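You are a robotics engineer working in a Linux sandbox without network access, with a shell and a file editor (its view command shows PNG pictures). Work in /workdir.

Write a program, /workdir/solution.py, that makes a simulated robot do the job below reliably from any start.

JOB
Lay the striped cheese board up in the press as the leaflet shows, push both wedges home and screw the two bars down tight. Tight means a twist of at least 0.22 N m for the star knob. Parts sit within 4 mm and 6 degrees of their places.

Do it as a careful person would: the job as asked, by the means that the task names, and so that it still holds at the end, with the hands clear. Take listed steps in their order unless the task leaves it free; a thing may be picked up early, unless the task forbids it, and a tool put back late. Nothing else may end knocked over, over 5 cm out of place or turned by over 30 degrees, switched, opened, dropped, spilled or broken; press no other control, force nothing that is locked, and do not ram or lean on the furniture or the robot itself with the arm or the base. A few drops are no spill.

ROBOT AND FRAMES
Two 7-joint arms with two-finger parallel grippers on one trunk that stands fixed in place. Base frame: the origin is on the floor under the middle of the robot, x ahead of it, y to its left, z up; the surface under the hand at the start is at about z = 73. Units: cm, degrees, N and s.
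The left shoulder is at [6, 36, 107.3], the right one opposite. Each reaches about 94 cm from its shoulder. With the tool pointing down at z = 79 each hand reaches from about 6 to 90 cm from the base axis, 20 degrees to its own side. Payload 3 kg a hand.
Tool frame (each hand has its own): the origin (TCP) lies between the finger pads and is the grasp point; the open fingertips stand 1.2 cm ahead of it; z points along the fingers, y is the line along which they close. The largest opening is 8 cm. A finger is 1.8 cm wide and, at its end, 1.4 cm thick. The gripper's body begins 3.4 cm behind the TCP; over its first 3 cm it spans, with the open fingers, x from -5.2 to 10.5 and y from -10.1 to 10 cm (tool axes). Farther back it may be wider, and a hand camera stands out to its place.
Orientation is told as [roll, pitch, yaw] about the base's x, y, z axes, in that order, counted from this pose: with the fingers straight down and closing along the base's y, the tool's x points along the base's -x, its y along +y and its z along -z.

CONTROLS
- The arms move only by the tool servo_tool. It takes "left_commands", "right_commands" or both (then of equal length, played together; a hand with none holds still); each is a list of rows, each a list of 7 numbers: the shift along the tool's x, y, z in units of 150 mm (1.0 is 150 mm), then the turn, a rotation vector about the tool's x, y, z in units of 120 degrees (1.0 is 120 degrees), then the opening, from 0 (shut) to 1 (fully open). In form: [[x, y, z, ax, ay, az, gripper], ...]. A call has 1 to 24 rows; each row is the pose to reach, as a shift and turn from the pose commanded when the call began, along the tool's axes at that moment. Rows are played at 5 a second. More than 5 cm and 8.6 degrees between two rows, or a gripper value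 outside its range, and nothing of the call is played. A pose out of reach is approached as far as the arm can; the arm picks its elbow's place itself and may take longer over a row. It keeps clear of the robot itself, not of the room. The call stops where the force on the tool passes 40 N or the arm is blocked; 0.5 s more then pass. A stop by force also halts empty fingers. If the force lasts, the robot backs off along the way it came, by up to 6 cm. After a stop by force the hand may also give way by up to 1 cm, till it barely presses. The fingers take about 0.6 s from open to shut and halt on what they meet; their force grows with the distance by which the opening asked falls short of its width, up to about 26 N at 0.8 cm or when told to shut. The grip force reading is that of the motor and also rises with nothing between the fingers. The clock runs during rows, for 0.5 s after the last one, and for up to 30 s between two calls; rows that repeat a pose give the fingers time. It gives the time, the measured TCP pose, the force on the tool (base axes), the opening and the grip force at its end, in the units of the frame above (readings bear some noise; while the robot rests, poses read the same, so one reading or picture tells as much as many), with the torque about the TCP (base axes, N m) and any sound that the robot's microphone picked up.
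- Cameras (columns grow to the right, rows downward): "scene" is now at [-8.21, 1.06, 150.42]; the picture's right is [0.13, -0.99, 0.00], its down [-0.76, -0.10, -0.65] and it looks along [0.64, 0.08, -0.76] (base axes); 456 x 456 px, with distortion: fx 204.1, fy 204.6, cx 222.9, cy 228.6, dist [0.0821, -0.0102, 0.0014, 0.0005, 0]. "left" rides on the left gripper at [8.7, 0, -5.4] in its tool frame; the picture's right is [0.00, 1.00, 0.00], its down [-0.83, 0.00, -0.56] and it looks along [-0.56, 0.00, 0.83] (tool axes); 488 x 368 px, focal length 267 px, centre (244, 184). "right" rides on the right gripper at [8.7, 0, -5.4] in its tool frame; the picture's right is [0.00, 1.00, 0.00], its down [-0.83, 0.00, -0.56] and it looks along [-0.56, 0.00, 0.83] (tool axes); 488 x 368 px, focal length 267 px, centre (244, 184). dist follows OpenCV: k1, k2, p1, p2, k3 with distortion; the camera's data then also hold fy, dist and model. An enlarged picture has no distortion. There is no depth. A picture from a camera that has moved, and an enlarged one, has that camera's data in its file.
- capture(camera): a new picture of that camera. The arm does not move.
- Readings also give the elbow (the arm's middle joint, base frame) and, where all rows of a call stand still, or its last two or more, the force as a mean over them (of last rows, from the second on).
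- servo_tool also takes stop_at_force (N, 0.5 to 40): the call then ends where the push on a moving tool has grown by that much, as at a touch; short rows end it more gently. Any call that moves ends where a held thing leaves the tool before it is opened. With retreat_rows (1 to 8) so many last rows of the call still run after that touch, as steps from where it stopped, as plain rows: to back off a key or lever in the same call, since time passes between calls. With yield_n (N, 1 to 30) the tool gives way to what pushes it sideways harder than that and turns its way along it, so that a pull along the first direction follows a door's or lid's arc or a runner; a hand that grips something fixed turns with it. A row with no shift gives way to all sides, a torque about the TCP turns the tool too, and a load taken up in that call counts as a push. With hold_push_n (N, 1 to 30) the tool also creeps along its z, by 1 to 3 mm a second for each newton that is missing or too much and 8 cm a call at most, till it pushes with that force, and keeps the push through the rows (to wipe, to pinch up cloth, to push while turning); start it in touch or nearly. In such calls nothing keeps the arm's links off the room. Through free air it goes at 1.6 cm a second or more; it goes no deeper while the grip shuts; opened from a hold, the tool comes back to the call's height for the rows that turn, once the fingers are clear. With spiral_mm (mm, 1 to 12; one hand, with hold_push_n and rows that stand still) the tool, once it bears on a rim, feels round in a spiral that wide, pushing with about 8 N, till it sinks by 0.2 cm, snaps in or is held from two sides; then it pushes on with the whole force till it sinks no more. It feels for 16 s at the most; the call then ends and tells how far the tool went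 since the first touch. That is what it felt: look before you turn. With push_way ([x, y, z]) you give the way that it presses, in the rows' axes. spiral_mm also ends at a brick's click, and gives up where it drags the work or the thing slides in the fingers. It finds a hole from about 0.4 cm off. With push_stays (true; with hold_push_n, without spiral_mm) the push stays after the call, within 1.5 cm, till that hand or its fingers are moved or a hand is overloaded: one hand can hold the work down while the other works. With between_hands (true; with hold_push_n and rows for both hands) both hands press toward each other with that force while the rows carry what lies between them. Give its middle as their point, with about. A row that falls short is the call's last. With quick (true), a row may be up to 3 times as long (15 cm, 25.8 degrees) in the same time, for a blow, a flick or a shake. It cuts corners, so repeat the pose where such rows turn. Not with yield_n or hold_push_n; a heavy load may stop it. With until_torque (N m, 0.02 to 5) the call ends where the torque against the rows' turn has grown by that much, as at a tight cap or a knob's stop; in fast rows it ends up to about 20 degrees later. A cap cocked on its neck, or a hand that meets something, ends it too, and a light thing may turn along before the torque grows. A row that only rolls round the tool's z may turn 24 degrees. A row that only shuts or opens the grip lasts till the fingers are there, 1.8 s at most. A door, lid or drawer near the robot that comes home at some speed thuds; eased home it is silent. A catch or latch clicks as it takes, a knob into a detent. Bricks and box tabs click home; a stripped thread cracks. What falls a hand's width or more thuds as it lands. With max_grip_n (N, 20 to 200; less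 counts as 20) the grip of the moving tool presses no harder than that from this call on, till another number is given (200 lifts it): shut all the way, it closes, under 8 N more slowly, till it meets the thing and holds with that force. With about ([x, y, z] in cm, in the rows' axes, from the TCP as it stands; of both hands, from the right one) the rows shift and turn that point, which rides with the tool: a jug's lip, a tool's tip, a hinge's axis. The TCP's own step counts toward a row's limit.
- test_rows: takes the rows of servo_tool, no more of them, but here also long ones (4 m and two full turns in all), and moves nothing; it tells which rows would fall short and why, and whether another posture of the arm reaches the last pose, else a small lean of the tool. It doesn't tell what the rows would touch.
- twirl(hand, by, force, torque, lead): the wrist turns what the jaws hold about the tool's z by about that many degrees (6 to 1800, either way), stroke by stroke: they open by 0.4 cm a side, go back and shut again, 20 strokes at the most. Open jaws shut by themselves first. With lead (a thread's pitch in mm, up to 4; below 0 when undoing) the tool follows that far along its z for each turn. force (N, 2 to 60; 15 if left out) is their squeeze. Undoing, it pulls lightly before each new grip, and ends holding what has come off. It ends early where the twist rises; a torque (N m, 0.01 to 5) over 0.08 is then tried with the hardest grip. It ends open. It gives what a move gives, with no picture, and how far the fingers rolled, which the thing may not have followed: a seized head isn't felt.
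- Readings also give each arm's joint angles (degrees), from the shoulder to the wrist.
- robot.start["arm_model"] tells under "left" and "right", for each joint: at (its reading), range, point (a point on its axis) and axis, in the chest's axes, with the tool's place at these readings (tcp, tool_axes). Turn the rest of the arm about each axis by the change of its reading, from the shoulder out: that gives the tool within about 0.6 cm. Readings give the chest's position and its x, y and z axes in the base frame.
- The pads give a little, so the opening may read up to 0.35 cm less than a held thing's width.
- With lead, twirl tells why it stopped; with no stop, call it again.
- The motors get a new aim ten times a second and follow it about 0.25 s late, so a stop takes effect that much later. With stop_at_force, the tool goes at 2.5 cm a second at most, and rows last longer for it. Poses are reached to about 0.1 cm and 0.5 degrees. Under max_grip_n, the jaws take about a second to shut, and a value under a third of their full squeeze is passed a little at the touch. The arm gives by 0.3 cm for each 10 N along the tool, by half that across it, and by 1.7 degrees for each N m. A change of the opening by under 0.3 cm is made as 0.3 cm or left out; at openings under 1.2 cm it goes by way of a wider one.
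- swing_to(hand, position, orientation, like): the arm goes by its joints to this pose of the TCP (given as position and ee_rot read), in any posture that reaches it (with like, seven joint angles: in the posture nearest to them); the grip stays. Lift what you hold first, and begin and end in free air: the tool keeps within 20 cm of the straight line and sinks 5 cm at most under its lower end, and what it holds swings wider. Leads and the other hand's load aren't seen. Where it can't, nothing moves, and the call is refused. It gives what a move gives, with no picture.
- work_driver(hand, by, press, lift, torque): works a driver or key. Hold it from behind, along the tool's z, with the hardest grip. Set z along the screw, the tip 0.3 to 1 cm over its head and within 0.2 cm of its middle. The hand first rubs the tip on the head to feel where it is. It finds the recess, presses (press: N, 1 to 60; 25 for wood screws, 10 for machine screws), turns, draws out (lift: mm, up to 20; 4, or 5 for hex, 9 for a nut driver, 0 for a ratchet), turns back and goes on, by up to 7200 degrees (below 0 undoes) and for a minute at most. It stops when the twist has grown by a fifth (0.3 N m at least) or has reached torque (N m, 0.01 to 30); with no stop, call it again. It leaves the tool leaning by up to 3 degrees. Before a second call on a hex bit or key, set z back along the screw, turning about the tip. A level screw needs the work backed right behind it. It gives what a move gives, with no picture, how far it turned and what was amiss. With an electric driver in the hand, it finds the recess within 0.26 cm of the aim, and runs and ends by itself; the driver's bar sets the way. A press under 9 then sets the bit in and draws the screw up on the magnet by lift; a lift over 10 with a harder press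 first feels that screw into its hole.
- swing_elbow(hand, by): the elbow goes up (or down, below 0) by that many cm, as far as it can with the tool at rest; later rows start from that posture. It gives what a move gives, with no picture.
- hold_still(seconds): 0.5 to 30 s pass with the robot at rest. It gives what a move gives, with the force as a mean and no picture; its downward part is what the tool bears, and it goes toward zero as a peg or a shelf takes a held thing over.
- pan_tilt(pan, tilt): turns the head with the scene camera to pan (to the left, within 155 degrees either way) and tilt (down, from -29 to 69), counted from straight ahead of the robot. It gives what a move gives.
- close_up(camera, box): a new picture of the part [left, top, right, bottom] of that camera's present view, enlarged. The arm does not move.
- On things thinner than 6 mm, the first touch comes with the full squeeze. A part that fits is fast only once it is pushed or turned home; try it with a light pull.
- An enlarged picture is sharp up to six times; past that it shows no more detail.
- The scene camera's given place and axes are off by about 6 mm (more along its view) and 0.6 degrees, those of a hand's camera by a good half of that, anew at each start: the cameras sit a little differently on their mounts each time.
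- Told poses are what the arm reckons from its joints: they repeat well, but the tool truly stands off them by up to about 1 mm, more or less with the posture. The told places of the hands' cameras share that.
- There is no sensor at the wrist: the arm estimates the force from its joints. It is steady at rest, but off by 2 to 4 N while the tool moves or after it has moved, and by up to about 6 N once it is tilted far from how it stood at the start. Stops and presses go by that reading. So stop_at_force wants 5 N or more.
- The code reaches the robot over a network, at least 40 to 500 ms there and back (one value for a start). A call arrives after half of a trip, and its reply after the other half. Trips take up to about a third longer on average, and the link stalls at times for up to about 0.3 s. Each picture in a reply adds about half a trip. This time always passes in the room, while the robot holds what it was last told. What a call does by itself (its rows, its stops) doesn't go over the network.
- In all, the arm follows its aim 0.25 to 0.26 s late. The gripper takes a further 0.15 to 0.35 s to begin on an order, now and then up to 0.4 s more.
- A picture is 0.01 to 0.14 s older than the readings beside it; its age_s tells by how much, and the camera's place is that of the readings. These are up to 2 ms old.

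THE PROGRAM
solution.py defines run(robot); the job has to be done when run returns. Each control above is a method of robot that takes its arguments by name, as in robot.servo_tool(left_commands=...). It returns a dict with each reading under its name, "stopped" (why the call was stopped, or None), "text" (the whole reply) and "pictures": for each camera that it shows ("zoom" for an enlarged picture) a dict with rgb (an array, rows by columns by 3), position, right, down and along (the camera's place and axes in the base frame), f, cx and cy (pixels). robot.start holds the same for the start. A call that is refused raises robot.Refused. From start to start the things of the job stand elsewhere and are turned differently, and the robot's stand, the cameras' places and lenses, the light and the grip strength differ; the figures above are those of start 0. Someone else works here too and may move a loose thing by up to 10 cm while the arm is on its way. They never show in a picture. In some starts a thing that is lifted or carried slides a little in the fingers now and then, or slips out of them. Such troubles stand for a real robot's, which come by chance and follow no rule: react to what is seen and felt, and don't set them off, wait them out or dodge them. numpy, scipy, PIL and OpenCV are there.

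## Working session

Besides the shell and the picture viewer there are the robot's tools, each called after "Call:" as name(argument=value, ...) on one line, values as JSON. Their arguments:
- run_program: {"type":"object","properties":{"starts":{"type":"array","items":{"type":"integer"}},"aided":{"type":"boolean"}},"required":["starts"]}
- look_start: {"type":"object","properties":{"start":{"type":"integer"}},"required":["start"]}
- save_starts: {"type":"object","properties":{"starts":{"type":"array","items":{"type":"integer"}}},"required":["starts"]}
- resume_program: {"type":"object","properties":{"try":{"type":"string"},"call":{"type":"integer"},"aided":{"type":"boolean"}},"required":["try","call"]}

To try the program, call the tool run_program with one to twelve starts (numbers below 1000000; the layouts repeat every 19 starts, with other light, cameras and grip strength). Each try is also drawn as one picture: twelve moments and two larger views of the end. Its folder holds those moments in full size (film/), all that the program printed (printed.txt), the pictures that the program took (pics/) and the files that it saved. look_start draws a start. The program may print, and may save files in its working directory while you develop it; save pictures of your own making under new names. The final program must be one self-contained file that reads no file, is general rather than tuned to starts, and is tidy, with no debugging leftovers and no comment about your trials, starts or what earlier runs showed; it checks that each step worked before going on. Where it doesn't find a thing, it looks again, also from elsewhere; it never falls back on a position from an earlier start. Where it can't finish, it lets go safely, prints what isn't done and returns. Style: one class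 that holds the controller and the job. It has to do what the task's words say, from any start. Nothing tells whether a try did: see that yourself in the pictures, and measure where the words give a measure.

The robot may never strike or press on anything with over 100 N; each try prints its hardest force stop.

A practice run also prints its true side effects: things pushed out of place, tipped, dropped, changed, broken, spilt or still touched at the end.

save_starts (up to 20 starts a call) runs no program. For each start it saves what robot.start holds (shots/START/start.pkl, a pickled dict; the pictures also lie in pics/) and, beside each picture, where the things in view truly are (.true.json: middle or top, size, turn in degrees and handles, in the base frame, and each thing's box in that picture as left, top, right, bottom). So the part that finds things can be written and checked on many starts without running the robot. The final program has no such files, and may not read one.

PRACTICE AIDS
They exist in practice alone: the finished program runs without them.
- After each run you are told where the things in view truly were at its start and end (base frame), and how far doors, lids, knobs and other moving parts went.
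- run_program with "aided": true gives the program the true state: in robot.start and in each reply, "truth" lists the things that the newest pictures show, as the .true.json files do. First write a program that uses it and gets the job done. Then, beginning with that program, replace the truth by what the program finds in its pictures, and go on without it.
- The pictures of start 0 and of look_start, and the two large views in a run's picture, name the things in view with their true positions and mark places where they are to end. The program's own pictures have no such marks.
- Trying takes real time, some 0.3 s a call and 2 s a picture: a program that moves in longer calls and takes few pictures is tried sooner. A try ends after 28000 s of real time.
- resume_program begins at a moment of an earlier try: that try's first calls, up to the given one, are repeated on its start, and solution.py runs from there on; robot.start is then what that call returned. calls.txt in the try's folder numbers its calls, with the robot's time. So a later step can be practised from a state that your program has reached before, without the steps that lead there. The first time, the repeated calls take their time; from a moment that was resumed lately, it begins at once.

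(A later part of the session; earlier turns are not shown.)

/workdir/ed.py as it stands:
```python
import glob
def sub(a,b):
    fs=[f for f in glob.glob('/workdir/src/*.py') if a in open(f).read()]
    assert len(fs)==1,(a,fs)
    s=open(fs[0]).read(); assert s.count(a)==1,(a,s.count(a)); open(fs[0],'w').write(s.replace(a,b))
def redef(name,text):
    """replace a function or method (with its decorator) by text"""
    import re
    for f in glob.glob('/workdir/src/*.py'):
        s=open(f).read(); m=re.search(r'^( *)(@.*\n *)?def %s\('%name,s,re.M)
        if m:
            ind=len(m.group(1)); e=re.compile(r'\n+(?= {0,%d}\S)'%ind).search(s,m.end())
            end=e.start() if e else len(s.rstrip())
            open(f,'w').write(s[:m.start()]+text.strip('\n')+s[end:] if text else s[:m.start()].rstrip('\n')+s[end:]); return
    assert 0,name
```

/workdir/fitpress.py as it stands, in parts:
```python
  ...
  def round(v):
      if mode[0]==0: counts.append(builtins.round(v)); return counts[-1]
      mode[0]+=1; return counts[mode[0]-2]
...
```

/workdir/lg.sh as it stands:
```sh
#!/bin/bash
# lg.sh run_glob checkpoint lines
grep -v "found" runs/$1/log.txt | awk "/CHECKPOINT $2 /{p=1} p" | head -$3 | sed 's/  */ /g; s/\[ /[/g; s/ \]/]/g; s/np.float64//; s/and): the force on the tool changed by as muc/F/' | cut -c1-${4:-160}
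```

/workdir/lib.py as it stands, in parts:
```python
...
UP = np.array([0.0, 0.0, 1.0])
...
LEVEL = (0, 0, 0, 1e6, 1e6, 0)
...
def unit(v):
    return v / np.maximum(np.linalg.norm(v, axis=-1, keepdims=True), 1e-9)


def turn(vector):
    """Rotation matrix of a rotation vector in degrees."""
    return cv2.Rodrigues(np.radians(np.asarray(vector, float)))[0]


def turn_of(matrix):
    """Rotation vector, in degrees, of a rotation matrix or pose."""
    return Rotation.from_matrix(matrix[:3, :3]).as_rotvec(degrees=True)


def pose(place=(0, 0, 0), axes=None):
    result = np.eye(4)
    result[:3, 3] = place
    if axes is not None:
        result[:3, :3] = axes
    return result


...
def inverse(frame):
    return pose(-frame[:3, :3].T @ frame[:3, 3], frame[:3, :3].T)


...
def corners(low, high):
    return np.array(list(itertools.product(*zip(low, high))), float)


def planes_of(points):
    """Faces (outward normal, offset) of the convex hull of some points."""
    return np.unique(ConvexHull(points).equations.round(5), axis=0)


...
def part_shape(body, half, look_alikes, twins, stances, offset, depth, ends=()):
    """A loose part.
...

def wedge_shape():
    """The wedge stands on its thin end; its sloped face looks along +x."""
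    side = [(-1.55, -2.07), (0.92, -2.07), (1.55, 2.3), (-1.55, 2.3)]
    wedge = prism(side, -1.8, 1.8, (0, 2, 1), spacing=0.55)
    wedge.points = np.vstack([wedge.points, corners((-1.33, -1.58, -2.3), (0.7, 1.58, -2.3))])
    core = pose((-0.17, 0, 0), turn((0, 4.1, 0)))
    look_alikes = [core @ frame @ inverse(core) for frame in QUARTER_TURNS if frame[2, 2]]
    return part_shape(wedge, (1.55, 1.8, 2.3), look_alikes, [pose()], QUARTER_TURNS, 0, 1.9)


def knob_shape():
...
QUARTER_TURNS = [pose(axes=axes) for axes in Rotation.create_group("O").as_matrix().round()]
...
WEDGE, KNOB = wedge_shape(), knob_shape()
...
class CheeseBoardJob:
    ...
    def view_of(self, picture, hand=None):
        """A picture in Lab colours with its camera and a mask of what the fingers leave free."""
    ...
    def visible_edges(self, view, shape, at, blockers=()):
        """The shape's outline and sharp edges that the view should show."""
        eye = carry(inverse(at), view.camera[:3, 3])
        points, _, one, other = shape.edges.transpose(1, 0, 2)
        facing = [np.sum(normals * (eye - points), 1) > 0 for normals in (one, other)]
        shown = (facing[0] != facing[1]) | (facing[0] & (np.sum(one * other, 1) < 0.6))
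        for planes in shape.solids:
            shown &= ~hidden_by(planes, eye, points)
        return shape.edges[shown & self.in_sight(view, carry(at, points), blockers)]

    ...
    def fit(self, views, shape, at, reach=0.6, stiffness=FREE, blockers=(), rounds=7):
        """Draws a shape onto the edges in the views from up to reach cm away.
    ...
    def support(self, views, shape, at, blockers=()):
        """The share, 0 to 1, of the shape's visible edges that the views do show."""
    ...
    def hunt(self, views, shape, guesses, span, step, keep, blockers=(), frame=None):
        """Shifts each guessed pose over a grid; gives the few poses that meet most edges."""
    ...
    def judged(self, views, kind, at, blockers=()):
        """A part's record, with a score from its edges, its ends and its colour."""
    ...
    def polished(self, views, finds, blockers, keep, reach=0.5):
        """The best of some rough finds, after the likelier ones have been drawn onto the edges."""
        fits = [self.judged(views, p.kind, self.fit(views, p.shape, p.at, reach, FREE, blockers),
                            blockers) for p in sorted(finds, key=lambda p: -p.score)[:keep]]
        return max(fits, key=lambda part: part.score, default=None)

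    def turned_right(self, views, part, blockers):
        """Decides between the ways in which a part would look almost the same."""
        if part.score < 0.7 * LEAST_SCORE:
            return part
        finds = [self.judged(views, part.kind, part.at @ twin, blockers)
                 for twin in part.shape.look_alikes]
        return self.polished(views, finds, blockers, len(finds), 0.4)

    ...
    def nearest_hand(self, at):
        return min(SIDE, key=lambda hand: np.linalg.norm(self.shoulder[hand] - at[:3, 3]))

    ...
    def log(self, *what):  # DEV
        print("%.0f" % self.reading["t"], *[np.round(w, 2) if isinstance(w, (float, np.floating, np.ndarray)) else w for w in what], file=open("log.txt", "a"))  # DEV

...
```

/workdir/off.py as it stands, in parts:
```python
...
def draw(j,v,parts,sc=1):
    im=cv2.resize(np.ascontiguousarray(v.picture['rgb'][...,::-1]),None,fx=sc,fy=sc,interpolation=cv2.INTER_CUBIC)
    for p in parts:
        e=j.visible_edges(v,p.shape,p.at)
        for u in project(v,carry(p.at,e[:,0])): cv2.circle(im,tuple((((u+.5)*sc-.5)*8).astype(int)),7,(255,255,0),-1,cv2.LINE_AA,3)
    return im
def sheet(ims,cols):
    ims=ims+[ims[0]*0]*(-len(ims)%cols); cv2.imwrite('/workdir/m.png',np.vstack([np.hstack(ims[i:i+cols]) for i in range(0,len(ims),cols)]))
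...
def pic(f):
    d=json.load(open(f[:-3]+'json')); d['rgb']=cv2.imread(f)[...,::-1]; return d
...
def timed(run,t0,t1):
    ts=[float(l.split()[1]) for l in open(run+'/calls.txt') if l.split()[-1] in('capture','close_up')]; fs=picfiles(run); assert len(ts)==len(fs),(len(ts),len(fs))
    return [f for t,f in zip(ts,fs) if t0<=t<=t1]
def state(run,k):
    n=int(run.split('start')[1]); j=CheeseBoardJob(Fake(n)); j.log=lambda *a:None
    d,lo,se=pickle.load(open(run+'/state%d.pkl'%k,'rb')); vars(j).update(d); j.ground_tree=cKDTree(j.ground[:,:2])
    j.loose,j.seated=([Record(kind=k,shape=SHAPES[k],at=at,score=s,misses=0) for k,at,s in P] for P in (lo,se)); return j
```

```bash
cd /workdir && ./lg.sh 018_start16 11 150 170
```

```text
926 CHECKPOINT 11 call 552
926 STEP wedge [3.3 -9.8 2.3]
938 inspected wedge [79.4 -33.95 76.63] [-0.14 0.99 -0.] [-0. 0. 1.] 0.74 ERR [-0.1 -0.05 0.13] yaw 98.0 tilt 0
943 last look right [0.03 0.02 -0.] 0.63 cost 0.26 rot [-0.1, 0.0, -81.7] grip [0. 0. 1.62]
951 closed 3.55 3.6 [-0.05 0.02 0.04]
952 load 3.55 [0.8 0.7 0.6 0.53] [-0.05 -0.02 -0.] [-0. -0.03 -0.] ERR [-0.05 -0.06 0.14] yaw 98.0 tilt 0
960 load 3.55 [0.7 0.7 0.59 0.67] [0.07 0.01 -0.04] [-0. -0.69 0.] ERR [0.03 -0.02 0.19] yaw -89.0 tilt 0
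960 aim right [0.12 -0.07 0.] -0.01 0.71
966 down 0.16 [0.04 -0.03] [1.3 -1.7 -0.2] F
978 wedge 20 [0.04 -0.02 -0.06] [-5.6 -7.1 19.6]
981 wedge 30 [0.04 -0.03 -0.06] [-10.6 -9.8 30.5]
990 press right [66.24 6.2 76.94] 0.01 0.68
990 confirm wedge [0.04 0.02 0.03] [-0.04 -0.33 -0.35] 0.71 ERR [-0.06 -0.1 0.04] yaw -90.0 tilt 0
990 CHECKPOINT 12 call 584
990 STEP wedge [-3.3 -9.8 2.3]
998 inspected wedge [84.49 -24.77 76.56] [-0.01 1. -0.] [-0. 0. 1.] 0.77 ERR [-0.01 -0.07 0.06] yaw 91.0 tilt 0
1004 last look right [-0.01 -0.02 0.] 0.52 cost 2.36 rot [-0.2, 24.2, -89.7] grip [-0.66 0. 1.48]
1012 closed 3.59 3.6 [-0.04 0.04 0.]
1013 load 3.59 [0.64 0.11 0.61 0.44] [-0.09 -0.01 -0.04] [0. -0.32 0.] ERR [-0. -0.16 0.03] yaw 91.0 tilt 0
1022 load 3.59 [0.67 0.13 0.31 0.62] [0.03 -0. 0.] [0. -0.19 -0.] ERR [-0.04 0.08 0.02] yaw -90.0 tilt 0
1022 aim right [0.08 0.1 0.] -0.09 0.74
1028 down 0.07 [0.04 0.02] [1. -0.9 0.7] F
1040 wedge 20 [0.04 -0.02 -0.05] [-6.6 -4.7 19.9]
1043 wedge 30 [0.04 -0.02 -0.05] [-10.5 -7.2 29.8]
1052 press right [66.13 6.22 76.94] 0.14 0.6
1052 confirm wedge [0.15 0.05 0.05] [0.21 0.14 -0.33] 0.73 ERR [-0.25 -0.08 0.04] yaw -90.0 tilt 0
1052 CHECKPOINT 13 call 615
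1052 STEP bar [8.22 0. 3.4]
1064 inspected bar [49.21 27.77 75.34] [0.11 -0.99 -0.] [0. 0. -1.] 0.8 ERR [-0.09 0.07 -0.06] yaw -84.0 tilt 0
1068 last look left [0.05 0. 0.] 0.73 cost 0.15 rot [-0.4, -0.2, -83.4] grip [-6.2 0. 0.72]
1076 closed 2.57 2.6 [0.01 -0. -0.04]
1077 load 2.57 [0.73 0.54 0.68 0.43] [0.05 0.01 0.] [0. 0.04 0.09] ERR [-0.02 0.14 0.01] yaw -84.0 tilt 0
1081 load 2.57 [0.68 0.51 0.51 0.68] [-0.03 -0. 0.] [0. -0.03 -0.04] ERR [-0.02 0.1 -0.09] yaw -90.0 tilt 0
1081 aim left [0.1 0.03 -0.] 0.14 0.68
1089 down -0.08 [-0.03 -0.03] [2.4 -0.8 -0.5] F
1089 load 2.57 [0.68 0.51 0.68 0.51] [-0. 0.01 -0.] [0. 0.04 0.02] ERR [0.03 0.04 -0.04] yaw -90.0 tilt 0
1100 press left [66.19 6.34 76.94] 0.14 0.58
1100 confirm bar [-0.02 -0.1 -0.12] [-0.43 0.07 -0.04] 0.71 ERR [0.01 0.26 0.04] yaw -90.0 tilt 0
1100 CHECKPOINT 14 call 642
1100 STEP bar [-8.22 0. 3.4]
1112 inspected bar [46.94 -9.31 75.16] [-0.28 -0.96 -0.05] [-0.19 -0. 0.98] 0.62 ERR [-0.06 -0.01 0.06] yaw -106.0 tilt 11
1116 last look right [0.02 0. 0.] 0.66 cost 0.49 rot [-3.6, -3.1, 74.1] grip [-6.2 0. 0.72]
1124 closed 2.57 2.6 [-0.03 -0.03 0.02]
1126 load 2.57 [0.46 0.46 0.36 0.25] [-0. 0. -0.01] [-0. 0.09 0.05] ERR [-0.04 -0.05 -0.14] yaw -106.0 tilt 5
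1129 load 2.57 [0.54 0.48 0.54 0.21] [-0.01 0. -0.01] [-0. -0.23 0.06] ERR [0.02 0.01 -0.08] yaw -90.0 tilt 1
1129 aim right [0.12 -0.06 -0.] 0.06 0.61
1137 down -0.02 [0.05 0.01] [-0.7 -1.8 0.] hand): the force on the tool changed by as mu
1137 load 2.57 [0.56 0.56 0.44 0.25] [0.02 -0.01 -0.01] [-0. 0.09 -0.03] ERR [-0.03 -0.03 0.07] yaw -90.0 tilt 1
1148 press right [66.1 6.21 76.94] -0.06 0.61
1148 confirm bar [0.25 0.01 0.01] [-0.54 -0.04 -0.2] 0.66 ERR [-0.32 -0.08 0.04] yaw -90.0 tilt 0
1148 CHECKPOINT 15 call 669
1148 STEP knob [8.22 -12.27 5.75]
1160 inspected knob [61.69 -36.99 75.42] [0.89 0.45 0.05] [-0.06 0.01 1.] 0.51 ERR [-22.61 -83.19 0.12] yaw -90.0 tilt 0
1164 last look right [-0.05 0.03 -0.] 0.52 cost 0.13 rot [0.3, -0.1, -32.9] grip [0. -0. 0.75]
1172 closed 3.51 3.41 [-0.06 -0.06 0.02]
1174 load 3.51 [0.54 0.43 0.53 -0.03] [-0.05 0. -0.03] [0. -0.56 -0.] ERR [-22.69 -83.27 3.64] yaw -90.0 tilt 0
1178 load 3.51 [0.6 0.6 0.19 0.25] [0.01 0. 0.01] [-0. -0.27 0.] ERR [-9.84 -52.26 10.3] yaw -90.0 tilt 0
1178 aim right [0.1 0.09 0.] 0.28 0.54
1184 down 0.03 [0. -0.06] [1.7 1.1 -2.1] F
1249 twirl 1050.0 [0.05 0.06 1.] None
1312 twirl 900.0 [-0.05 -0.04 0.72] None
1338 twirl 135.0 [0.03 -0.07 0.63] the twist at the wrist rose to the torque asked for
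1347 press right [66.18 6.24 76.94] -1.08 0.52
1347 confirm knob [0.14 0.23 -0.04] [-0.04 -2.74 -1.82] 0.57 ERR [-10.13 -52.38 7.39] yaw -90.0 tilt 0
1347 CHECKPOINT 16 call 697
1347 STEP knob [8.22 12.27 5.75]
1364 inspected knob [84.21 46.26 75.33] [1. -0. 0.05] [-0.05 -0.01 1.] 0.64 ERR [-0.09 0.06 0.03] yaw -90.0 tilt 0
1368 last look left [-0. 0.05 -0.] 0.54 cost 1.63 rot [0.1, -0.5, -60.2] grip [0. -0. 0.75]
1376 closed 3.51 3.41 [-0.03 -0.03 -0.04]
1378 load 3.51 [0.51 0.48 0.29 0.26] [-0.06 -0.01 -0.04] [-0. -0.19 0.] ERR [-0.07 -0.01 -0.09] yaw -90.0 tilt 0
1382 load 3.51 [0.59 0.52 0.37 0.58] [0.08 0. 0.04] [-0. -0.7 0.] ERR [-0.1 0.06 -0.02] yaw -91.0 tilt 0
1382 aim left [-0.09 -0.01 -0.] -1.09 0.58
1387 down 0.07 [-0.08 0.09] [1.4 1. -0.6] nd): the force on the tool changed by as much
1440 twirl 490.0 [-0.03 0.06 1.18] the twist at the wrist rose to the torque asked for
1454 press left [66.06 6.3 76.94] 0.43 0.5
1454 confirm knob [0.23 -0.18 0.42] [1.82 -2.63 -34.84] 0.66 ERR [-0.32 0.24 -0.41] yaw 56.0 tilt 0
1460 inspected knob [74.46 18.43 83.06] [0.83 -0.56 0.05] [-0.05 0. 1.] 0.59 ERR [-0.04 0.03 -0.04] yaw 56.0 tilt 0
1467 last look left [-0.03 0.02 -0.] 0.55 cost 10.0 rot [-0.2, -0.2, -34.2] grip [0. 0. 0.75]
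1475 closed 3.51 3.41 [-0.04 0.01 -0.04]
1491 twirl 69.0 [0.24 -0.16 1.1] the twist at the wrist rose to the torque asked for
1500 press left [66.05 6.31 76.94] 0.32 0.52
1500 confirm knob [0.23 -0.18 0.38] [0.06 -3.08 9.52] 0.62 ERR [-0.3 0.23 -0.41] yaw -20.0 tilt 0
1507 inspected knob [74.48 18.41 83.03] [0.98 0.17 0.06] [-0.06 -0. 1.] 0.59 ERR [-0.02 0.01 -0.07] yaw -20.0 tilt 0
1514 last look left [-0.04 0.03 -0.] 0.54 cost 10.04 rot [0.1, 0.0, -50.3] grip [0. -0. 0.75]
1521 closed 3.51 3.41 [0.03 -0.04 -0.]
1539 twirl 135.0 [0.24 -0.25 1.09] the twist at the wrist rose to the torque asked for
1550 press left [66.04 6.3 76.94] 0.4 0.54
1550 confirm knob [0.24 -0.17 0.32] [0.08 -3. -11.7] 0.65 ERR [-0.33 0.23 -0.31] yaw -161.0 tilt 0
1557 inspected knob [74.44 18.43 83.] [0.98 -0.19 0.05] [-0.05 -0.01 1.] 0.59 ERR [-0.06 0.03 0.] yaw -161.0 tilt 0
1563 last look left [-0.03 0.01 0.] 0.57 cost 10.06 rot [0.1, -0.2, -10.9] grip [0. 0. 0.75]
1571 closed 3.51 3.41 [0.06 0. 0.02]
1586 twirl 29.0 [0.3 -0.22 1.06] the twist at the wrist rose to the torque asked for
1595 press left [66.09 6.31 76.94] 0.37 0.53
1595 confirm knob [0.24 -0.13 0.28] [1.57 -2.45 -43.85] 0.66 ERR [-0.27 0.23 -0.31] yaw 166.0 tilt 0
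1602 inspected knob [74.44 18.47 82.98] [0.71 -0.7 0.03] [-0.05 -0.01 1.] 0.59 ERR [-0.06 0.07 -0.02] yaw 166.0 tilt 0
1609 last look left [-0.02 0.01 0.] 0.55 cost 10.02 rot [-0.1, 0.0, -44.7] grip [0. 0. 0.75]
1617 closed 3.51 3.41 [0.02 -0.03 0.06]
1630 twirl 2.0 [0.19 -0.14 1.1] the twist at the wrist rose to the torque asked for
1639 press left [66.11 6.29 76.94] 0.15 0.58
1639 confirm knob [0.15 -0.1 0.31] [0.07 -3.08 9.76] 0.65 ERR [-0.2 0.18 -0.31] yaw 160.0 tilt 0
1645 inspected knob [74.46 18.44 83.] [0.98 0.17 0.07] [-0.07 -0. 1.] 0.58 ERR [-0.04 0.04 -0.] yaw 160.0 tilt 0
1653 last look left [-0.05 0.05 -0.] 0.56 cost 10.04 rot [0.0, -0.3, -50.0] grip [0. -0. 0.75]
1660 closed 3.51 3.41 [-0.07 -0.05 0.01]
1673 twirl 1.0 [0.1 -0.11 1.09] the twist at the wrist rose to the torque asked for
1682 press left [66.13 6.3 76.94] 0.1 0.54
1682 confirm knob [0.05 -0.15 0.34] [0.09 -3.21 3.09] 0.67 ERR [-0.18 0.19 -0.31] yaw 154.0 tilt 0
1688 inspected knob [74.43 18.45 82.99] [1. 0.07 0.06] [-0.06 -0.01 1.] 0.57 ERR [-0.07 0.05 -0.01] yaw 154.0 tilt 0
1693 last look left [-0.01 0.03 0.] 0.51 cost 0.05 rot [0.1, 0.2, -56.1] grip [0. -0. 0.75]
1700 closed 3.51 3.41 [0.06 -0.04 0.05]
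1713 twirl 1.0 [0.15 -0.16 1.13] the twist at the wrist rose to the torque asked for
1722 press left [66.12 6.28 76.94] 0.06 0.55
1722 confirm knob [0.04 -0.14 0.34] [0.58 -3.02 -0.75] 0.65 ERR [-0.18 0.16 -0.31] yaw 149.0 tilt 0
1729 inspected knob [74.44 18.43 82.98] [1. -0.01 0.05] [-0.05 -0.01 1.] 0.57 ERR [-0.06 0.03 -0.02] yaw 149.0 tilt 0
1733 last look left [-0.02 0.03 0.] 0.5 cost 0.06 rot [0.2, 0.1, -60.4] grip [0. -0. 0.75]
1741 closed 3.51 3.41 [-0.03 -0.09 0.02]
1753 twirl 2.0 [0.11 -0.09 1.] the twist at the wrist rose to the torque asked for
1763 press left [66.12 6.28 76.94] 0.05 0.55
1763 confirm knob [-0.03 -0.13 0.38] [0.19 -2.9 -10.05] 0.67 ERR [-0.17 0.16 -0.31] yaw 141.0 tilt 0
1770 inspected knob [74.41 18.43 82.96] [0.99 -0.16 0.05] [-0.05 -0.01 1.] 0.6 ERR [-0.09 0.03 -0.04] yaw 141.0 tilt 0
1773 last look left [-0.06 0.01 -0.] 0.53 cost 0.06 rot [-0.1, -0.1, -9.3] grip [0. 0. 0.75]
1780 closed 3.51 3.41 [-0.06 0.05 -0.02]
1794 twirl 8.0 [0.04 -0.06 0.95] the twist at the wrist rose to the torque asked for
1803 press left [66.12 6.3 76.94] 0.1 0.56
1803 confirm knob [0.01 -0.12 0.33] [1.18 -2.76 -25.72] 0.65 ERR [-0.18 0.18 -0.31] yaw 125.0 tilt 0
1810 inspected knob [74.4 18.48 83.] [0.9 -0.43 0.05] [-0.06 -0.01 1.] 0.6 ERR [-0.1 0.08 0.] yaw 125.0 tilt 0
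1816 last look left [-0.04 0.01 -0.] 0.52 cost 10.02 rot [0.2, -0.2, -25.3] grip [0. 0. 0.75]
1824 closed 3.51 3.41 [-0.01 -0.05 0.04]
1836 twirl 2.0 [0.07 -0.09 1.09] the twist at the wrist rose to the torque asked for
1845 press left [66.11 6.3 76.94] 0.14 0.57
1845 confirm knob [-0. -0.14 0.36] [1.29 -2.87 -29.27] 0.64 ERR [-0.2 0.19 -0.31] yaw 121.0 tilt 0
1852 inspected knob [74.42 18.46 82.95] [0.88 -0.48 0.06] [-0.06 -0. 1.] 0.61 ERR [-0.08 0.06 -0.05] yaw 121.0 tilt 0
1858 last look left [-0.03 0. 0.] 0.51 cost 10.01 rot [0.2, -0.2, -28.4] grip [0. 0. 0.75]
1866 closed 3.47 3.41 [-0.04 -0.04 -0.04]
1878 twirl 1.0 [0.08 -0.12 0.96] the twist at the wrist rose to the torque asked for
1887 press left [66.09 6.28 76.94] 0.11 0.56
1887 confirm knob [0.11 -0.06 0.25] [1.38 -2.79 -30.61] 0.66 ERR [-0.21 0.17 -0.31] yaw 120.0 tilt 0
1887 CHECKPOINT 17 call 904
1887 STEP knob [-8.22 -12.27 5.75]
1898 inspected knob [89.46 44.76 75.23] [1. 0. 0.04] [-0.04 -0.01 1.] 0.66 ERR [14.96 26.36 -7.77] yaw 120.0 tilt 0
1903 last look left [0. -0.01 0.] 0.03 cost 11.23 rot [-0.1, -24.1, 0.1] grip [0.31 0. 0.69]
1903 TROUBLE the knob is not where it was
1909 inspected knob [87.75 43.17 74.77] [0.95 0.28 -0.09] [0.08 0.02 1.] 0.07 ERR [13.25 24.77 -8.23] yaw 120.0 tilt 0
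1909 searching knob left 0
1983 inspected knob [84.11 41. 75.36] [0.38 0.92 0.03] [-0.05 -0.01 1.] 0.61 ERR [9.61 22.6 -7.64] yaw 120.0 tilt 0
1986 last look left [-0.06 -0.01 -0.] 0.5 cost 0.36 rot [-0.1, 0.0, 7.7] grip [0. -0. 0.75]
1994 closed 3.51 3.41 [-0.01 -0.03 0.05]
1995 load 3.51 [0.57 0.54 0.52 0.29] [-0.06 -0.01 -0.03] [-0. -0.71 0.] ERR [9.6 22.62 -4.15] yaw 120.0 tilt 0
2001 load 3.51 [0.64 0.53 0.63 0.37] [0.06 0. 0.04] [-0. -0.48 -0.] ERR [-16.74 -24.33 2.26] yaw 120.0 tilt 0
2001 aim left [0.03 0.1 -0.] 0.27 0.57
2006 down 0.12 [0.09 0.02] [3.5 1.3 -0.8] nd): the force on the tool changed by as much
```

```bash
cd /workdir && tail -40 runs/018_start16/printed.txt | cut -c1-400; ./lg.sh 018_start16 17 100 170 | grep -E "twirl|confirm|STEP|press"; grep -h -i "knob\|twirl" runs/010*/printed.txt | cut -c1-250 | head -40
```

```text
Trying again: the knob is not where it was
Trying again: the knob is not where it was
Trying again: stopped in row 6 (left hand): the held thing left the tool; the commanded pose is now the measured one
Stopped: a knob will not go to its place. Not in place: {'knob': 2}
1887 STEP knob [-8.22 -12.27 5.75]
2074 twirl 1080.0 [0.05 -0.04 1.1] None
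2139 twirl 920.0 [-0.02 0.05 0.85] None
2164 twirl 87.0 [-0.14 -0.08 0.82] the twist at the wrist rose to the torque asked for
2176 press left [65.95 6.21 76.94] -0.88 0.56
2176 confirm knob [0.33 0.11 0.19] [-5.83 -25.43 -16.08] 0.6 ERR [-16.96 -24.33 -0.31] yaw 119.0 tilt 0
3095 press left [65.72 5.52 76.94] 1.01 0.51
knob [86.26 43.34 75.65] [-0.   -0.   37.23] 0.3491565713502593
knob 640.9 [86.26, 43.4, 77.27] -22.9 [2.0, 1.1, 3.4] [-0.09, 0.08, 0.1] 3.42  {}
knob 658.3 [70.0, 43.29, 76.24] -22.7 [-0.9, 1.5, 1.0] [-0.05, -0.17, 0.17] 3.48  {}
twirl 722.4 [58.11, 13.39, 83.94] -89.9 [1.8, -0.3, 0.6] [0.19, 0.2, 0.12] 5.4  {'fingers rolled': 720.0, 'strokes': 6}
twirl 778.1 [58.09, 13.38, 83.76] -90.2 [0.7, -0.1, 1.4] [0.11, 0.0, 0.11] 5.4  {'fingers rolled': 720.0, 'strokes': 6}
twirl 828.4 [58.07, 13.34, 83.66] -28.1 [0.8, 2.5, 0.8] [-0.25, 0.05, 0.26] 5.37 the twist at the wrist rose to the torque asked for {'fingers rolled': 409.0, 'strokes': 6}
knob [89.69 31.82 75.52] [ 0.   -0.    8.66] 0.34623626365007226
knob 857.4 [89.74, 31.78, 76.11] 8.3 [1.2, 1.9, 1.4] [-0.04, 0.17, 0.19] 3.48  {}
knob 872.4 [69.97, 31.74, 76.29] 8.6 [0.9, 1.4, -0.6] [-0.04, 0.08, 0.17] 3.48  {}
twirl 937.7 [58.15, -11.1, 83.81] -90.5 [0.0, 1.9, -0.2] [-0.11, 0.01, 0.21] 5.43  {'fingers rolled': 720.0, 'strokes': 6}
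twirl 993.8 [58.15, -11.11, 83.46] -90.4 [0.1, 1.7, 0.2] [-0.13, 0.02, 0.21] 5.4  {'fingers rolled': 720.0, 'strokes': 6}
twirl 1026.4 [58.1, -11.09, 83.38] 173.9 [0.9, 0.7, 1.8] [0.01, 0.07, 0.25] 5.43 the twist at the wrist rose to the torque asked for {'fingers rolled': 317.0, 'strokes': 4}
```

```bash
cd /workdir && cat > stats.py <<'E'
import sys,re,glob,collections
import numpy as np
D=collections.defaultdict(list)
for f in sys.argv[1:]:
    kind=None
    for l in open(f+'/log.txt'):
        w=re.sub(r'\[[^\]]*\]','A',l).split()
        if len(w)<3: continue
        if w[1]=='STEP': kind=w[2]
        if w[1]=='inspected': D['insp',w[2]].append(float(w[6]))
        if w[1]=='confirm': D['conf',w[2]].append(float(w[5]))
        if w[1]=='last': D['last',kind].append(float(w[5]))
        if w[1]=='found': D['found',w[2]].append(float(w[-1]))
        if w[1]=='press': D['press',''].append(float(w[-1]))
        if w[1]=='aim': D['aim',''].append(float(w[5]))
for k in sorted(D):
    v=np.sort(D[k]); print(*k,len(v),' '.join('%d'%round(100*x) for x in v[:12]),'... med %.2f max %.2f'%(np.median(v),v[-1]))
E
python3 stats.py runs/018*; ./lg.sh 018_start7 11 70 170
```

```text
aim  119 25 36 41 42 43 44 45 45 46 46 47 47 ... med 0.61 max 0.78
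conf bar 2 66 71 ... med 0.69 max 0.71
conf brown 16 36 50 50 54 56 59 62 62 63 63 66 67 ... med 0.62 max 0.78
conf cream 25 25 30 53 55 56 58 59 62 65 65 69 69 ... med 0.70 max 0.76
conf knob 13 57 60 62 64 65 65 65 65 66 66 66 67 ... med 0.65 max 0.67
conf orange 12 67 68 69 70 71 73 74 75 76 76 79 80 ... med 0.73 max 0.80
conf red 12 60 64 67 68 68 70 71 71 71 72 74 74 ... med 0.70 max 0.74
conf wedge 4 65 65 71 73 ... med 0.68 max 0.73
found bar 12 70 73 75 76 77 78 79 81 81 81 83 85 ... med 0.79 max 0.85
found brown 19 58 60 61 61 62 62 64 67 70 72 73 73 ... med 0.72 max 0.77
found cream 41 52 61 63 63 65 65 66 66 67 67 68 68 ... med 0.72 max 0.80
found knob 35 39 39 42 42 43 46 47 49 49 52 55 55 ... med 0.62 max 0.82
found orange 13 65 69 69 70 72 72 73 73 80 81 81 81 ... med 0.73 max 0.84
found red 12 66 68 70 75 77 77 78 79 80 82 82 84 ... med 0.78 max 0.84
found wedge 15 53 54 56 73 74 75 78 78 80 80 81 83 ... med 0.78 max 0.85
insp bar 2 62 80 ... med 0.71 max 0.80
insp brown 19 21 55 58 58 60 61 63 63 65 65 65 66 ... med 0.65 max 0.72
insp cream 41 34 34 35 35 36 37 37 37 37 38 39 40 ... med 0.54 max 0.79
insp knob 22 7 16 18 48 50 51 54 55 57 57 58 59 ... med 0.58 max 0.66
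insp orange 14 4 50 66 67 69 69 70 70 73 73 73 75 ... med 0.70 max 0.77
insp red 12 60 64 65 66 68 71 72 75 75 75 76 79 ... med 0.71 max 0.79
insp wedge 17 0 37 46 47 47 48 49 50 55 59 72 74 ... med 0.55 max 0.85
last bar 2 66 73 ... med 0.70 max 0.73
last brown 18 2 45 47 51 51 51 52 53 54 55 57 58 ... med 0.55 max 0.65
last cream 25 54 55 56 56 57 58 58 59 60 61 61 63 ... med 0.63 max 0.76
last knob 19 3 28 50 50 51 51 51 52 52 53 54 54 ... med 0.53 max 0.63
last orange 13 2 49 58 60 60 62 62 62 64 64 66 68 ... med 0.62 max 0.73
last red 12 54 62 64 65 65 65 65 66 67 69 69 71 ... med 0.65 max 0.71
last wedge 14 15 17 18 20 39 45 49 52 56 60 63 67 ... med 0.51 max 0.78
press  85 50 51 52 52 53 54 54 55 55 56 56 56 ... med 0.68 max 0.75
945 CHECKPOINT 11 call 550
945 STEP wedge [3.3 -9.8 2.3]
955 inspected wedge [85.53 -29.82 76.58] [0.13 -0.99 -0.] [-0. -0. 1.] 0.82 ERR [0.03 -0.02 0.08] yaw -83.0 tilt 0
960 last look right [0.05 0.04 -0.] 0.76 cost 2.94 rot [0.0, 0.0, 97.3] grip [0. 0. 1.62]
968 closed 3.6 3.6 [-0.06 0.01 -0.03]
970 load 3.6 [0.67 0.47 0.51 0.47] [-0.06 -0.02 0.01] [0. -0.11 -0.] ERR [0.02 0.11 0.01] yaw -83.0 tilt 0
972 TROUBLE stopped in row 7 (right hand): the held thing left the tool; the commanded pose is now the measured one
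972 searching wedge right 0
1050 inspected wedge [89.07 -29.4 76.06] [0.27 -0.96 0.11] [0.19 0.16 0.97] 0.5 ERR [-0.03 -0. 0.06] yaw -69.0 tilt 90
1054 last look right [-0.05 0.05 -0.] 0.2 cost 13.68 rot [-0.1, -21.7, 14.0] grip [0.93 0. 1.33]
1054 TROUBLE the wedge is not where it was
1060 inspected wedge [89.11 -29.4 76.03] [0.27 -0.96 0.1] [0.19 0.16 0.97] 0.49 ERR [0.01 0. 0.03] yaw -69.0 tilt 90
1066 last look right [-0.04 -0.03 -0.] 0.39 cost 15.29 rot [0.0, -29.4, 29.8] grip [1.13 0. 1.17]
1074 closed 2.82 3.93 [0.02 -0.01 0.02]
1075 load 2.82 [0.24 0.31 0.18 0.09] [-0.09 -0. 0.5] [-0. 11.03 0.] ERR [0.03 0.18 -0.34] yaw -58.0 tilt 90
1075 put aside [40. 20. 75.56] [0.18 0.05 0.98] ((15.144073730724443), array([11.5, -42.5, 0.]))
1104 inspected wedge [39.95 20.01 74.96] [0.03 -1. 0.07] [0.2 0.08 0.98] 0 ERR [-0.05 0.01 0.16] yaw -73.0 tilt 90
1104 searching wedge left 0
1200 inspected wedge [83.99 -3.21 77.95] [0.38 -0.02 -0.92] [-0.93 0. -0.38] 0.37 ERR [-9.21 23.49 1.45] yaw -66.0 tilt 0
1200 searching wedge right 0
1296 inspected wedge [84.55 17.14 78.83] [-0.39 -0.9 0.21] [0.87 -0.28 0.41] 0.46 ERR [-8.65 43.84 2.33] yaw -66.0 tilt 0
1304 last look left [-0.02 -0.01 -0.] 0.17 cost 28.92 rot [-13.4, -20.1, -2.4] grip [0. 0.03 2.27]
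1304 TROUBLE the wedge is not where it was
1310 inspected wedge [84.6 17.15 78.78] [-0.38 -0.91 0.18] [0.86 -0.27 0.43] 0.47 ERR [-8.6 43.85 2.28] yaw -66.0 tilt 0
1317 last look left [-0.03 -0.03 -0.] 0.15 cost 30.18 rot [-12.5, -21.6, -1.9] grip [0. 0.03 2.27]
1317 TROUBLE the wedge is not where it was
1323 inspected wedge [84.56 17.16 78.84] [-0.37 -0.91 0.18] [0.86 -0.27 0.43] 0.48 ERR [-8.64 43.86 2.34] yaw -66.0 tilt 0
1330 last look left [-0.01 -0.02 -0.] 0.18 cost 34.03 rot [-12.5, -21.7, -1.6] grip [0. 0.03 2.27]
1338 TROUBLE the fingers find no room round the wedge
1343 inspected wedge [84.61 17.17 78.82] [-0.38 -0.91 0.19] [0.86 -0.27 0.43] 0.47 ERR [-8.59 43.87 2.32] yaw -66.0 tilt 0
1343 drag wedge [-0.71 0.71 0.] -0.68 ((-200.0), array([-8.09, -34.05, 0.]))
```

```bash
cd /workdir && cat >> off.py <<'E'
def views_at(j,run,t0,t1,hand,width=8.0):
    j.reading=dict(j.reading); j.reading[hand+'_gripper_width']=width
    return [j.view_of(pic(f),hand) for f in timed(run,t0,t1)]
E
cat > t20.py <<'E'
from off import *
run='runs/018_start7'; j=state(run,11); ims=[]
for t0,t1,h,c in ((1040,1050.5,'right',(89.1,-29.4,76.0)),(1095,1104.5,'left',(39.95,20,74.9)),(1290,1296.5,'left',(84.55,17.14,78.83))):
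    V=views_at(j,run,t0,t1,h)[-2:]; print(len(V))
    t=time.time()
    G=[pose(c,turn(UP*yaw)@turn(tl)) for tl in ((0,0,0),(90,0,0),(-90,0,0),(0,-90,0),(0,98,0),(180,0,0)) for yaw in range(0,360,15)]
    F=[j.judged(V,'wedge',at) for at in j.hunt(V,WEDGE,G,(1.2,1.2,.6),.3,6)]
    for p in F:
        q=j.polished(V,[p],(),1); print(' ',p.at[:3,3],p.at[:3,0],p.at[:3,2],'%.2f ->'%p.score,q.at[:3,3],q.at[:3,0],q.at[:3,2],'%.2f'%q.score,'%.2f'%j.support(V,WEDGE,q.at))
    q=j.turned_right(V,j.polished(V,F,(),3),()); print(q.at[:3,3],q.at[:3,0],q.at[:3,2],q.score,time.time()-t)
    ims+=[cv2.resize(draw(j,v,[q]),(488,368),interpolation=cv2.INTER_AREA) for v in V]
sheet(ims[0::2]+ims[1::2],3)
E
python3 t20.py
```

```text
2
  [ 88.8 -29.1  76. ] [-0.26  0.97  0.  ] [0.97 0.26 0.  ] 0.44 -> [ 88.87 -29.08  76.06] [-0.22  0.98  0.  ] [0.97 0.22 0.05] 0.59 0.60
  [ 89.1 -29.4  76. ] [ 0.26 -0.97  0.  ] [0.97 0.26 0.  ] 0.36 -> [ 89.   -29.4   76.07] [ 0.36 -0.93  0.  ] [0.93 0.36 0.06] 0.67 0.68
  [ 89.1 -29.1  76. ] [-0.26  0.97  0.  ] [0. 0. 1.] 0.32 -> [ 89.03 -29.04  75.88] [-0.26  0.97  0.04] [0.18 0.01 0.98] 0.44 0.45
  [ 88.8 -29.4  76.3] [ 0.5  -0.87  0.  ] [0.87 0.5  0.  ] 0.31 -> [ 88.95 -29.4   76.1 ] [ 0.4  -0.92 -0.  ] [0.91 0.4  0.07] 0.61 0.62
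  [ 89.1 -29.1  76. ] [-0.5   0.87  0.  ] [-0.87 -0.5   0.  ] 0.38 -> [ 89.11 -29.    76.06] [-0.51  0.86 -0.01] [-0.86 -0.51 -0.06] 0.47 0.47
  [ 89.4 -28.8  75.4] [-0.26  0.97  0.  ] [-0.97 -0.26  0.  ] 0.30 -> [ 89.27 -28.9   75.63] [-0.24  0.97 -0.01] [-0.97 -0.24 -0.04] 0.37 0.38
[ 89.   -29.4   76.06] [ 0.36 -0.93  0.  ] [0.93 0.36 0.07] 0.6679302249051758 0.590674638748169
2
  [39.95 20.   74.9 ] [ 0.26 -0.97  0.  ] [0.97 0.26 0.  ] 0.37 -> [39.94 19.91 74.89] [ 0.28 -0.96 -0.  ] [ 0.96  0.28 -0.06] 0.47 0.56
  [39.65 20.   74.3 ] [-0. -0.  1.] [0.97 0.26 0.  ] 0.22 -> [39.7  20.   74.52] [-0.06 -0.08  1.  ] [0.96 0.28 0.08] 0.30 0.36
  [39.65 20.   74.6 ] [-0.26  0.97  0.  ] [0.97 0.26 0.  ] 0.18 -> [39.72 20.15 74.73] [-0.21  0.98  0.01] [0.98 0.2  0.03] 0.30 0.36
  [39.35 20.6  74.6 ] [-0.04  0.13 -0.99] [ 0.26 -0.96 -0.14] 0.21 -> [39.38 20.57 74.34] [-0.04  0.14 -0.99] [ 0.27 -0.95 -0.15] 0.23 0.28
  [39.95 20.   74.6 ] [0. 0. 1.] [-0.97 -0.26  0.  ] 0.21 -> [39.96 20.02 74.6 ] [-0.04 -0.06  1.  ] [-0.95 -0.32 -0.06] 0.27 0.32
  [39.95 20.3  74.3 ] [ 0.26 -0.97  0.  ] [-0.97 -0.26  0.  ] 0.21 -> [40.01 20.15 74.34] [ 0.29 -0.96 -0.02] [-0.96 -0.29 -0.01] 0.28 0.33
[39.94 19.91 74.89] [ 0.28 -0.96 -0.  ] [ 0.96  0.28 -0.06] 0.4692870696025357 0.6211659908294678
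2
  [84.55 17.14 78.23] [-0.97  0.26  0.  ] [0. 0. 1.] 0.27 -> [84.69 17.16 77.99] [-0.97  0.23  0.01] [ 0.01 -0.01  1.  ] 0.26 0.53
  [84.55 17.14 79.43] [0. 0. 1.] [-0.26 -0.97  0.  ] 0.00 -> [84.59 17.16 79.45] [-0.11 -0.03  0.99] [-0.25 -0.97 -0.06] 0.00 0.52
  [84.25 15.94 78.53] [-0.07 -0.12 -0.99] [ 0.5   0.86 -0.14] 0.21 -> [84.35 15.95 78.43] [-0.04 -0.1  -0.99] [ 0.48  0.87 -0.11] 0.20 0.41
  [84.55 15.94 78.23] [0. 0. 1.] [-0.5  -0.87  0.  ] 0.18 -> [84.62 15.86 78.13] [0.03 0.05 1.  ] [-0.5  -0.87  0.06] 0.21 0.44
  [83.95 15.94 78.23] [-0.87  0.5   0.  ] [0. 0. 1.] 0.21 -> [83.94 15.95 78.25] [-0.86  0.51 -0.  ] [0.   0.01 1.  ] 0.21 0.42
  [85.15 18.04 78.53] [-0. -0.  1.] [0.26 0.97 0.  ] 0.26 -> [85.21 18.03 78.33] [0.03 0.08 1.  ] [ 0.25  0.96 -0.09] 0.28 0.49
[85.24 18.02 78.43] [ 0.94 -0.35  0.03] [-0.35 -0.94  0.01] 0.3718001994924647 0.6222801208496094
```

View /workdir/m.png

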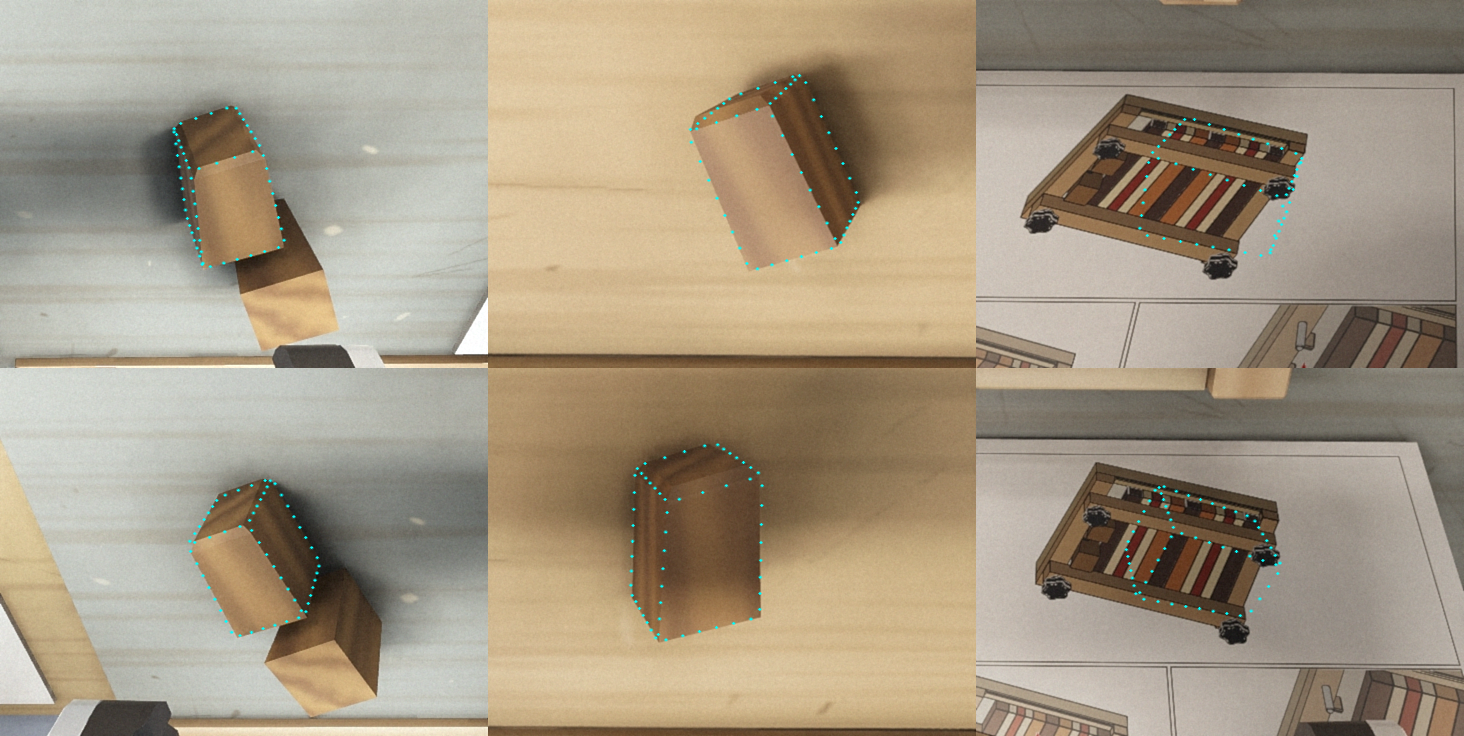

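```bash
cd /workdir
python3 - <<'E'
from ed import *
redef('prism','''
def edge_samples(a, b, one, other, spacing):
    """Along an edge: each sample's point, half its extent and the normals of the two faces."""
    length = np.linalg.norm(b - a)
    count = int(max(round(length / spacing), min(4, round(length / 0.45)), 1))
    return [(a + (b - a) * (k + 0.5) / count, (b - a) / count / 2, one, other)
            for k in range(count)]


def polyhedron(points, spacing):
    """The convex shape with these corners."""
    planes, edges = planes_of(points), []
    touching = np.abs(points @ planes[:, :3].T + planes[:, 3]) < 1e-3
    for i, j in itertools.combinations(range(len(planes)), 2):
        ends = points[touching[:, i] & touching[:, j]]
        if len(ends) == 2:
            edges += edge_samples(*ends, planes[i, :3], planes[j, :3], spacing)
    return Record(edges=np.array(edges), solids=[planes], points=points)


def prism(outline, low, high, axes=(0, 1, 2), spacing=1.0):
    """An anticlockwise outline drawn out from low to high along the last of the axes."""
    ends = [np.column_stack([outline, np.full(len(outline), z)]) for z in (low, high)]
    sides = unit(np.cross(np.roll(ends[0], -1, 0) - ends[0], UP))
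    edges = []
    for i, side in enumerate(sides):
        j = (i + 1) % len(sides)
        for a, b, other in ((ends[0][i], ends[0][j], -UP), (ends[1][i], ends[1][j], UP),
                            (ends[0][i], ends[1][i], sides[i - 1])):
            edges += edge_samples(a, b, side, other, spacing)
    order = np.argsort(axes)
    points = np.vstack(ends)[:, order]
    return Record(edges=np.array(edges)[..., order], solids=[planes_of(points)], points=points)
''')
redef('wedge_shape','''
def wedge_shape():
    """The wedge stands on its thin, chamfered end; its sloped face looks along +x."""
    layers = ((-1.55, 1.55, 1.8, 2.3), (-1.55, 0.92, 1.8, -2.07), (-1.33, 0.7, 1.58, -2.3))
    wedge = polyhedron(np.array([(x, y, z) for back, front, half, z in layers
                                 for x in (back, front) for y in (-half, half)]), 0.55)
    core = pose((-0.17, 0, 0), turn((0, 4.1, 0)))
    look_alikes = [core @ frame @ inverse(core) for frame in QUARTER_TURNS if frame[2, 2]]
    return part_shape(wedge, (1.55, 1.8, 2.3), look_alikes, [pose()], QUARTER_TURNS, 0, 1.9)
''')
sub("np.sum(one * other, 1) < 0.6","np.sum(one * other, 1) < 0.8")
E
cat > t21.py <<'E'
from off import *
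import re
from scipy.optimize import minimize
def cases(kind,lo=.53):
    out=[]
    for run in sorted(glob.glob('runs/018*')):
        j=state(run,0)
        for l in open(run+'/log.txt'):
            if 'inspected '+kind in l:
                t=float(l.split()[0]); A=[np.array(a.split(),float) for a in re.findall(r'\[([^\]]*)\]',l)]; s=float(l.split(']')[3].split()[0])
                if s<lo: continue
                z=unit(A[2]); x=unit(A[1]-A[1]@z*z); at=pose(A[0],np.column_stack([x,np.cross(z,x),z])); h=j.nearest_hand(at)
                if out and np.linalg.norm(out[-1][2][:3,3]-at[:3,3])<.5: continue
                out.append((j,views_at(j,run,t-12,t+1.2,h)[-2:],at))
    return out
if __name__=='__main__':
    C=cases('wedge',.7); run='runs/018_start7'; j=state(run,0)
    for t,h,c,y in ((1050,'right',(89,-29.4,76.06),-69),(1104,'left',(39.95,19.91,74.89),-73)): C.append((j,views_at(j,run,t-12,t+1.2,h)[-2:],pose(c,turn(UP*y)@turn((-90,0,0)))))
    def W(p):
        layers=((-1.55,p[0],p[1],2.3),(-1.55,p[2],p[1],p[3]),(-1.55+p[4],p[2]-p[5],p[1]-p[6],p[7]))
        return polyhedron(np.array([(x,y,z) for b,f,h,z in layers for x in(b,f) for y in(-h,h)]),.55)
    p=np.array([1.55,1.8,.92,-2.07,.22,.22,.22,-2.3])
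    for it in range(4):
        w=W(p); C=[(j,V,j.fit(V,w,at,.2,LEVEL)) for j,V,at in C]; print(p,np.array([j.support(V,w,at) for j,V,at in C]))
        for k in range(len(p)):
            def f(d):
                q=p.copy(); q[k]+=d; w=W(q); return np.mean([j.support(V,w,at) for j,V,at in C])
            p[k]+=max((-.1,-.06,-.03,0,.03,.06,.1),key=f)
    print([at[2,3].round(2) for _,_,at in C]); print([turn_of(j.fit(V,w,at,.2)@inverse(at)) for j,V,at in C])
    sheet([cv2.resize(draw(j,v,[Record(shape=w,at=at)]),(732,552),interpolation=cv2.INTER_AREA)[80:480,166:566] for j,V,at in C[-4:] for v in V],4)
E
python3 t21.py
```

```text
[ 1.55  1.8   0.92 -2.07  0.22  0.22  0.22 -2.3 ] [0.8  0.79 0.8  0.85 0.83 0.89 0.86 0.75 0.64]
[ 1.55  1.8   0.89 -1.97  0.19  0.22  0.19 -2.3 ] [0.81 0.78 0.82 0.85 0.82 0.88 0.87 0.83 0.71]
[ 1.55  1.8   0.89 -2.    0.19  0.25  0.19 -2.3 ] [0.81 0.79 0.82 0.85 0.83 0.89 0.87 0.83 0.72]
[ 1.55  1.8   0.89 -2.03  0.19  0.25  0.19 -2.3 ] [0.81 0.79 0.82 0.85 0.83 0.89 0.87 0.83 0.71]
[np.float64(76.62), np.float64(76.55), np.float64(76.57), np.float64(76.58), np.float64(76.59), np.float64(76.56), np.float64(76.57), np.float64(76.07), np.float64(74.85)]
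[array([0.05, 0.09, 0.01]), array([0.05, 0.07, 0.  ]), array([-0.03, -0.11,  0.  ]), array([-0.03,  0.23,  0.01]), array([-0.04,  0.5 , -0.03]), array([0.03, 0.34, 0.06]), array([-0.08, -0.07, -0.01]), array([ 0.07, -0.09,  0.01]), array([-0.02, -0.05, -0.01])]
```

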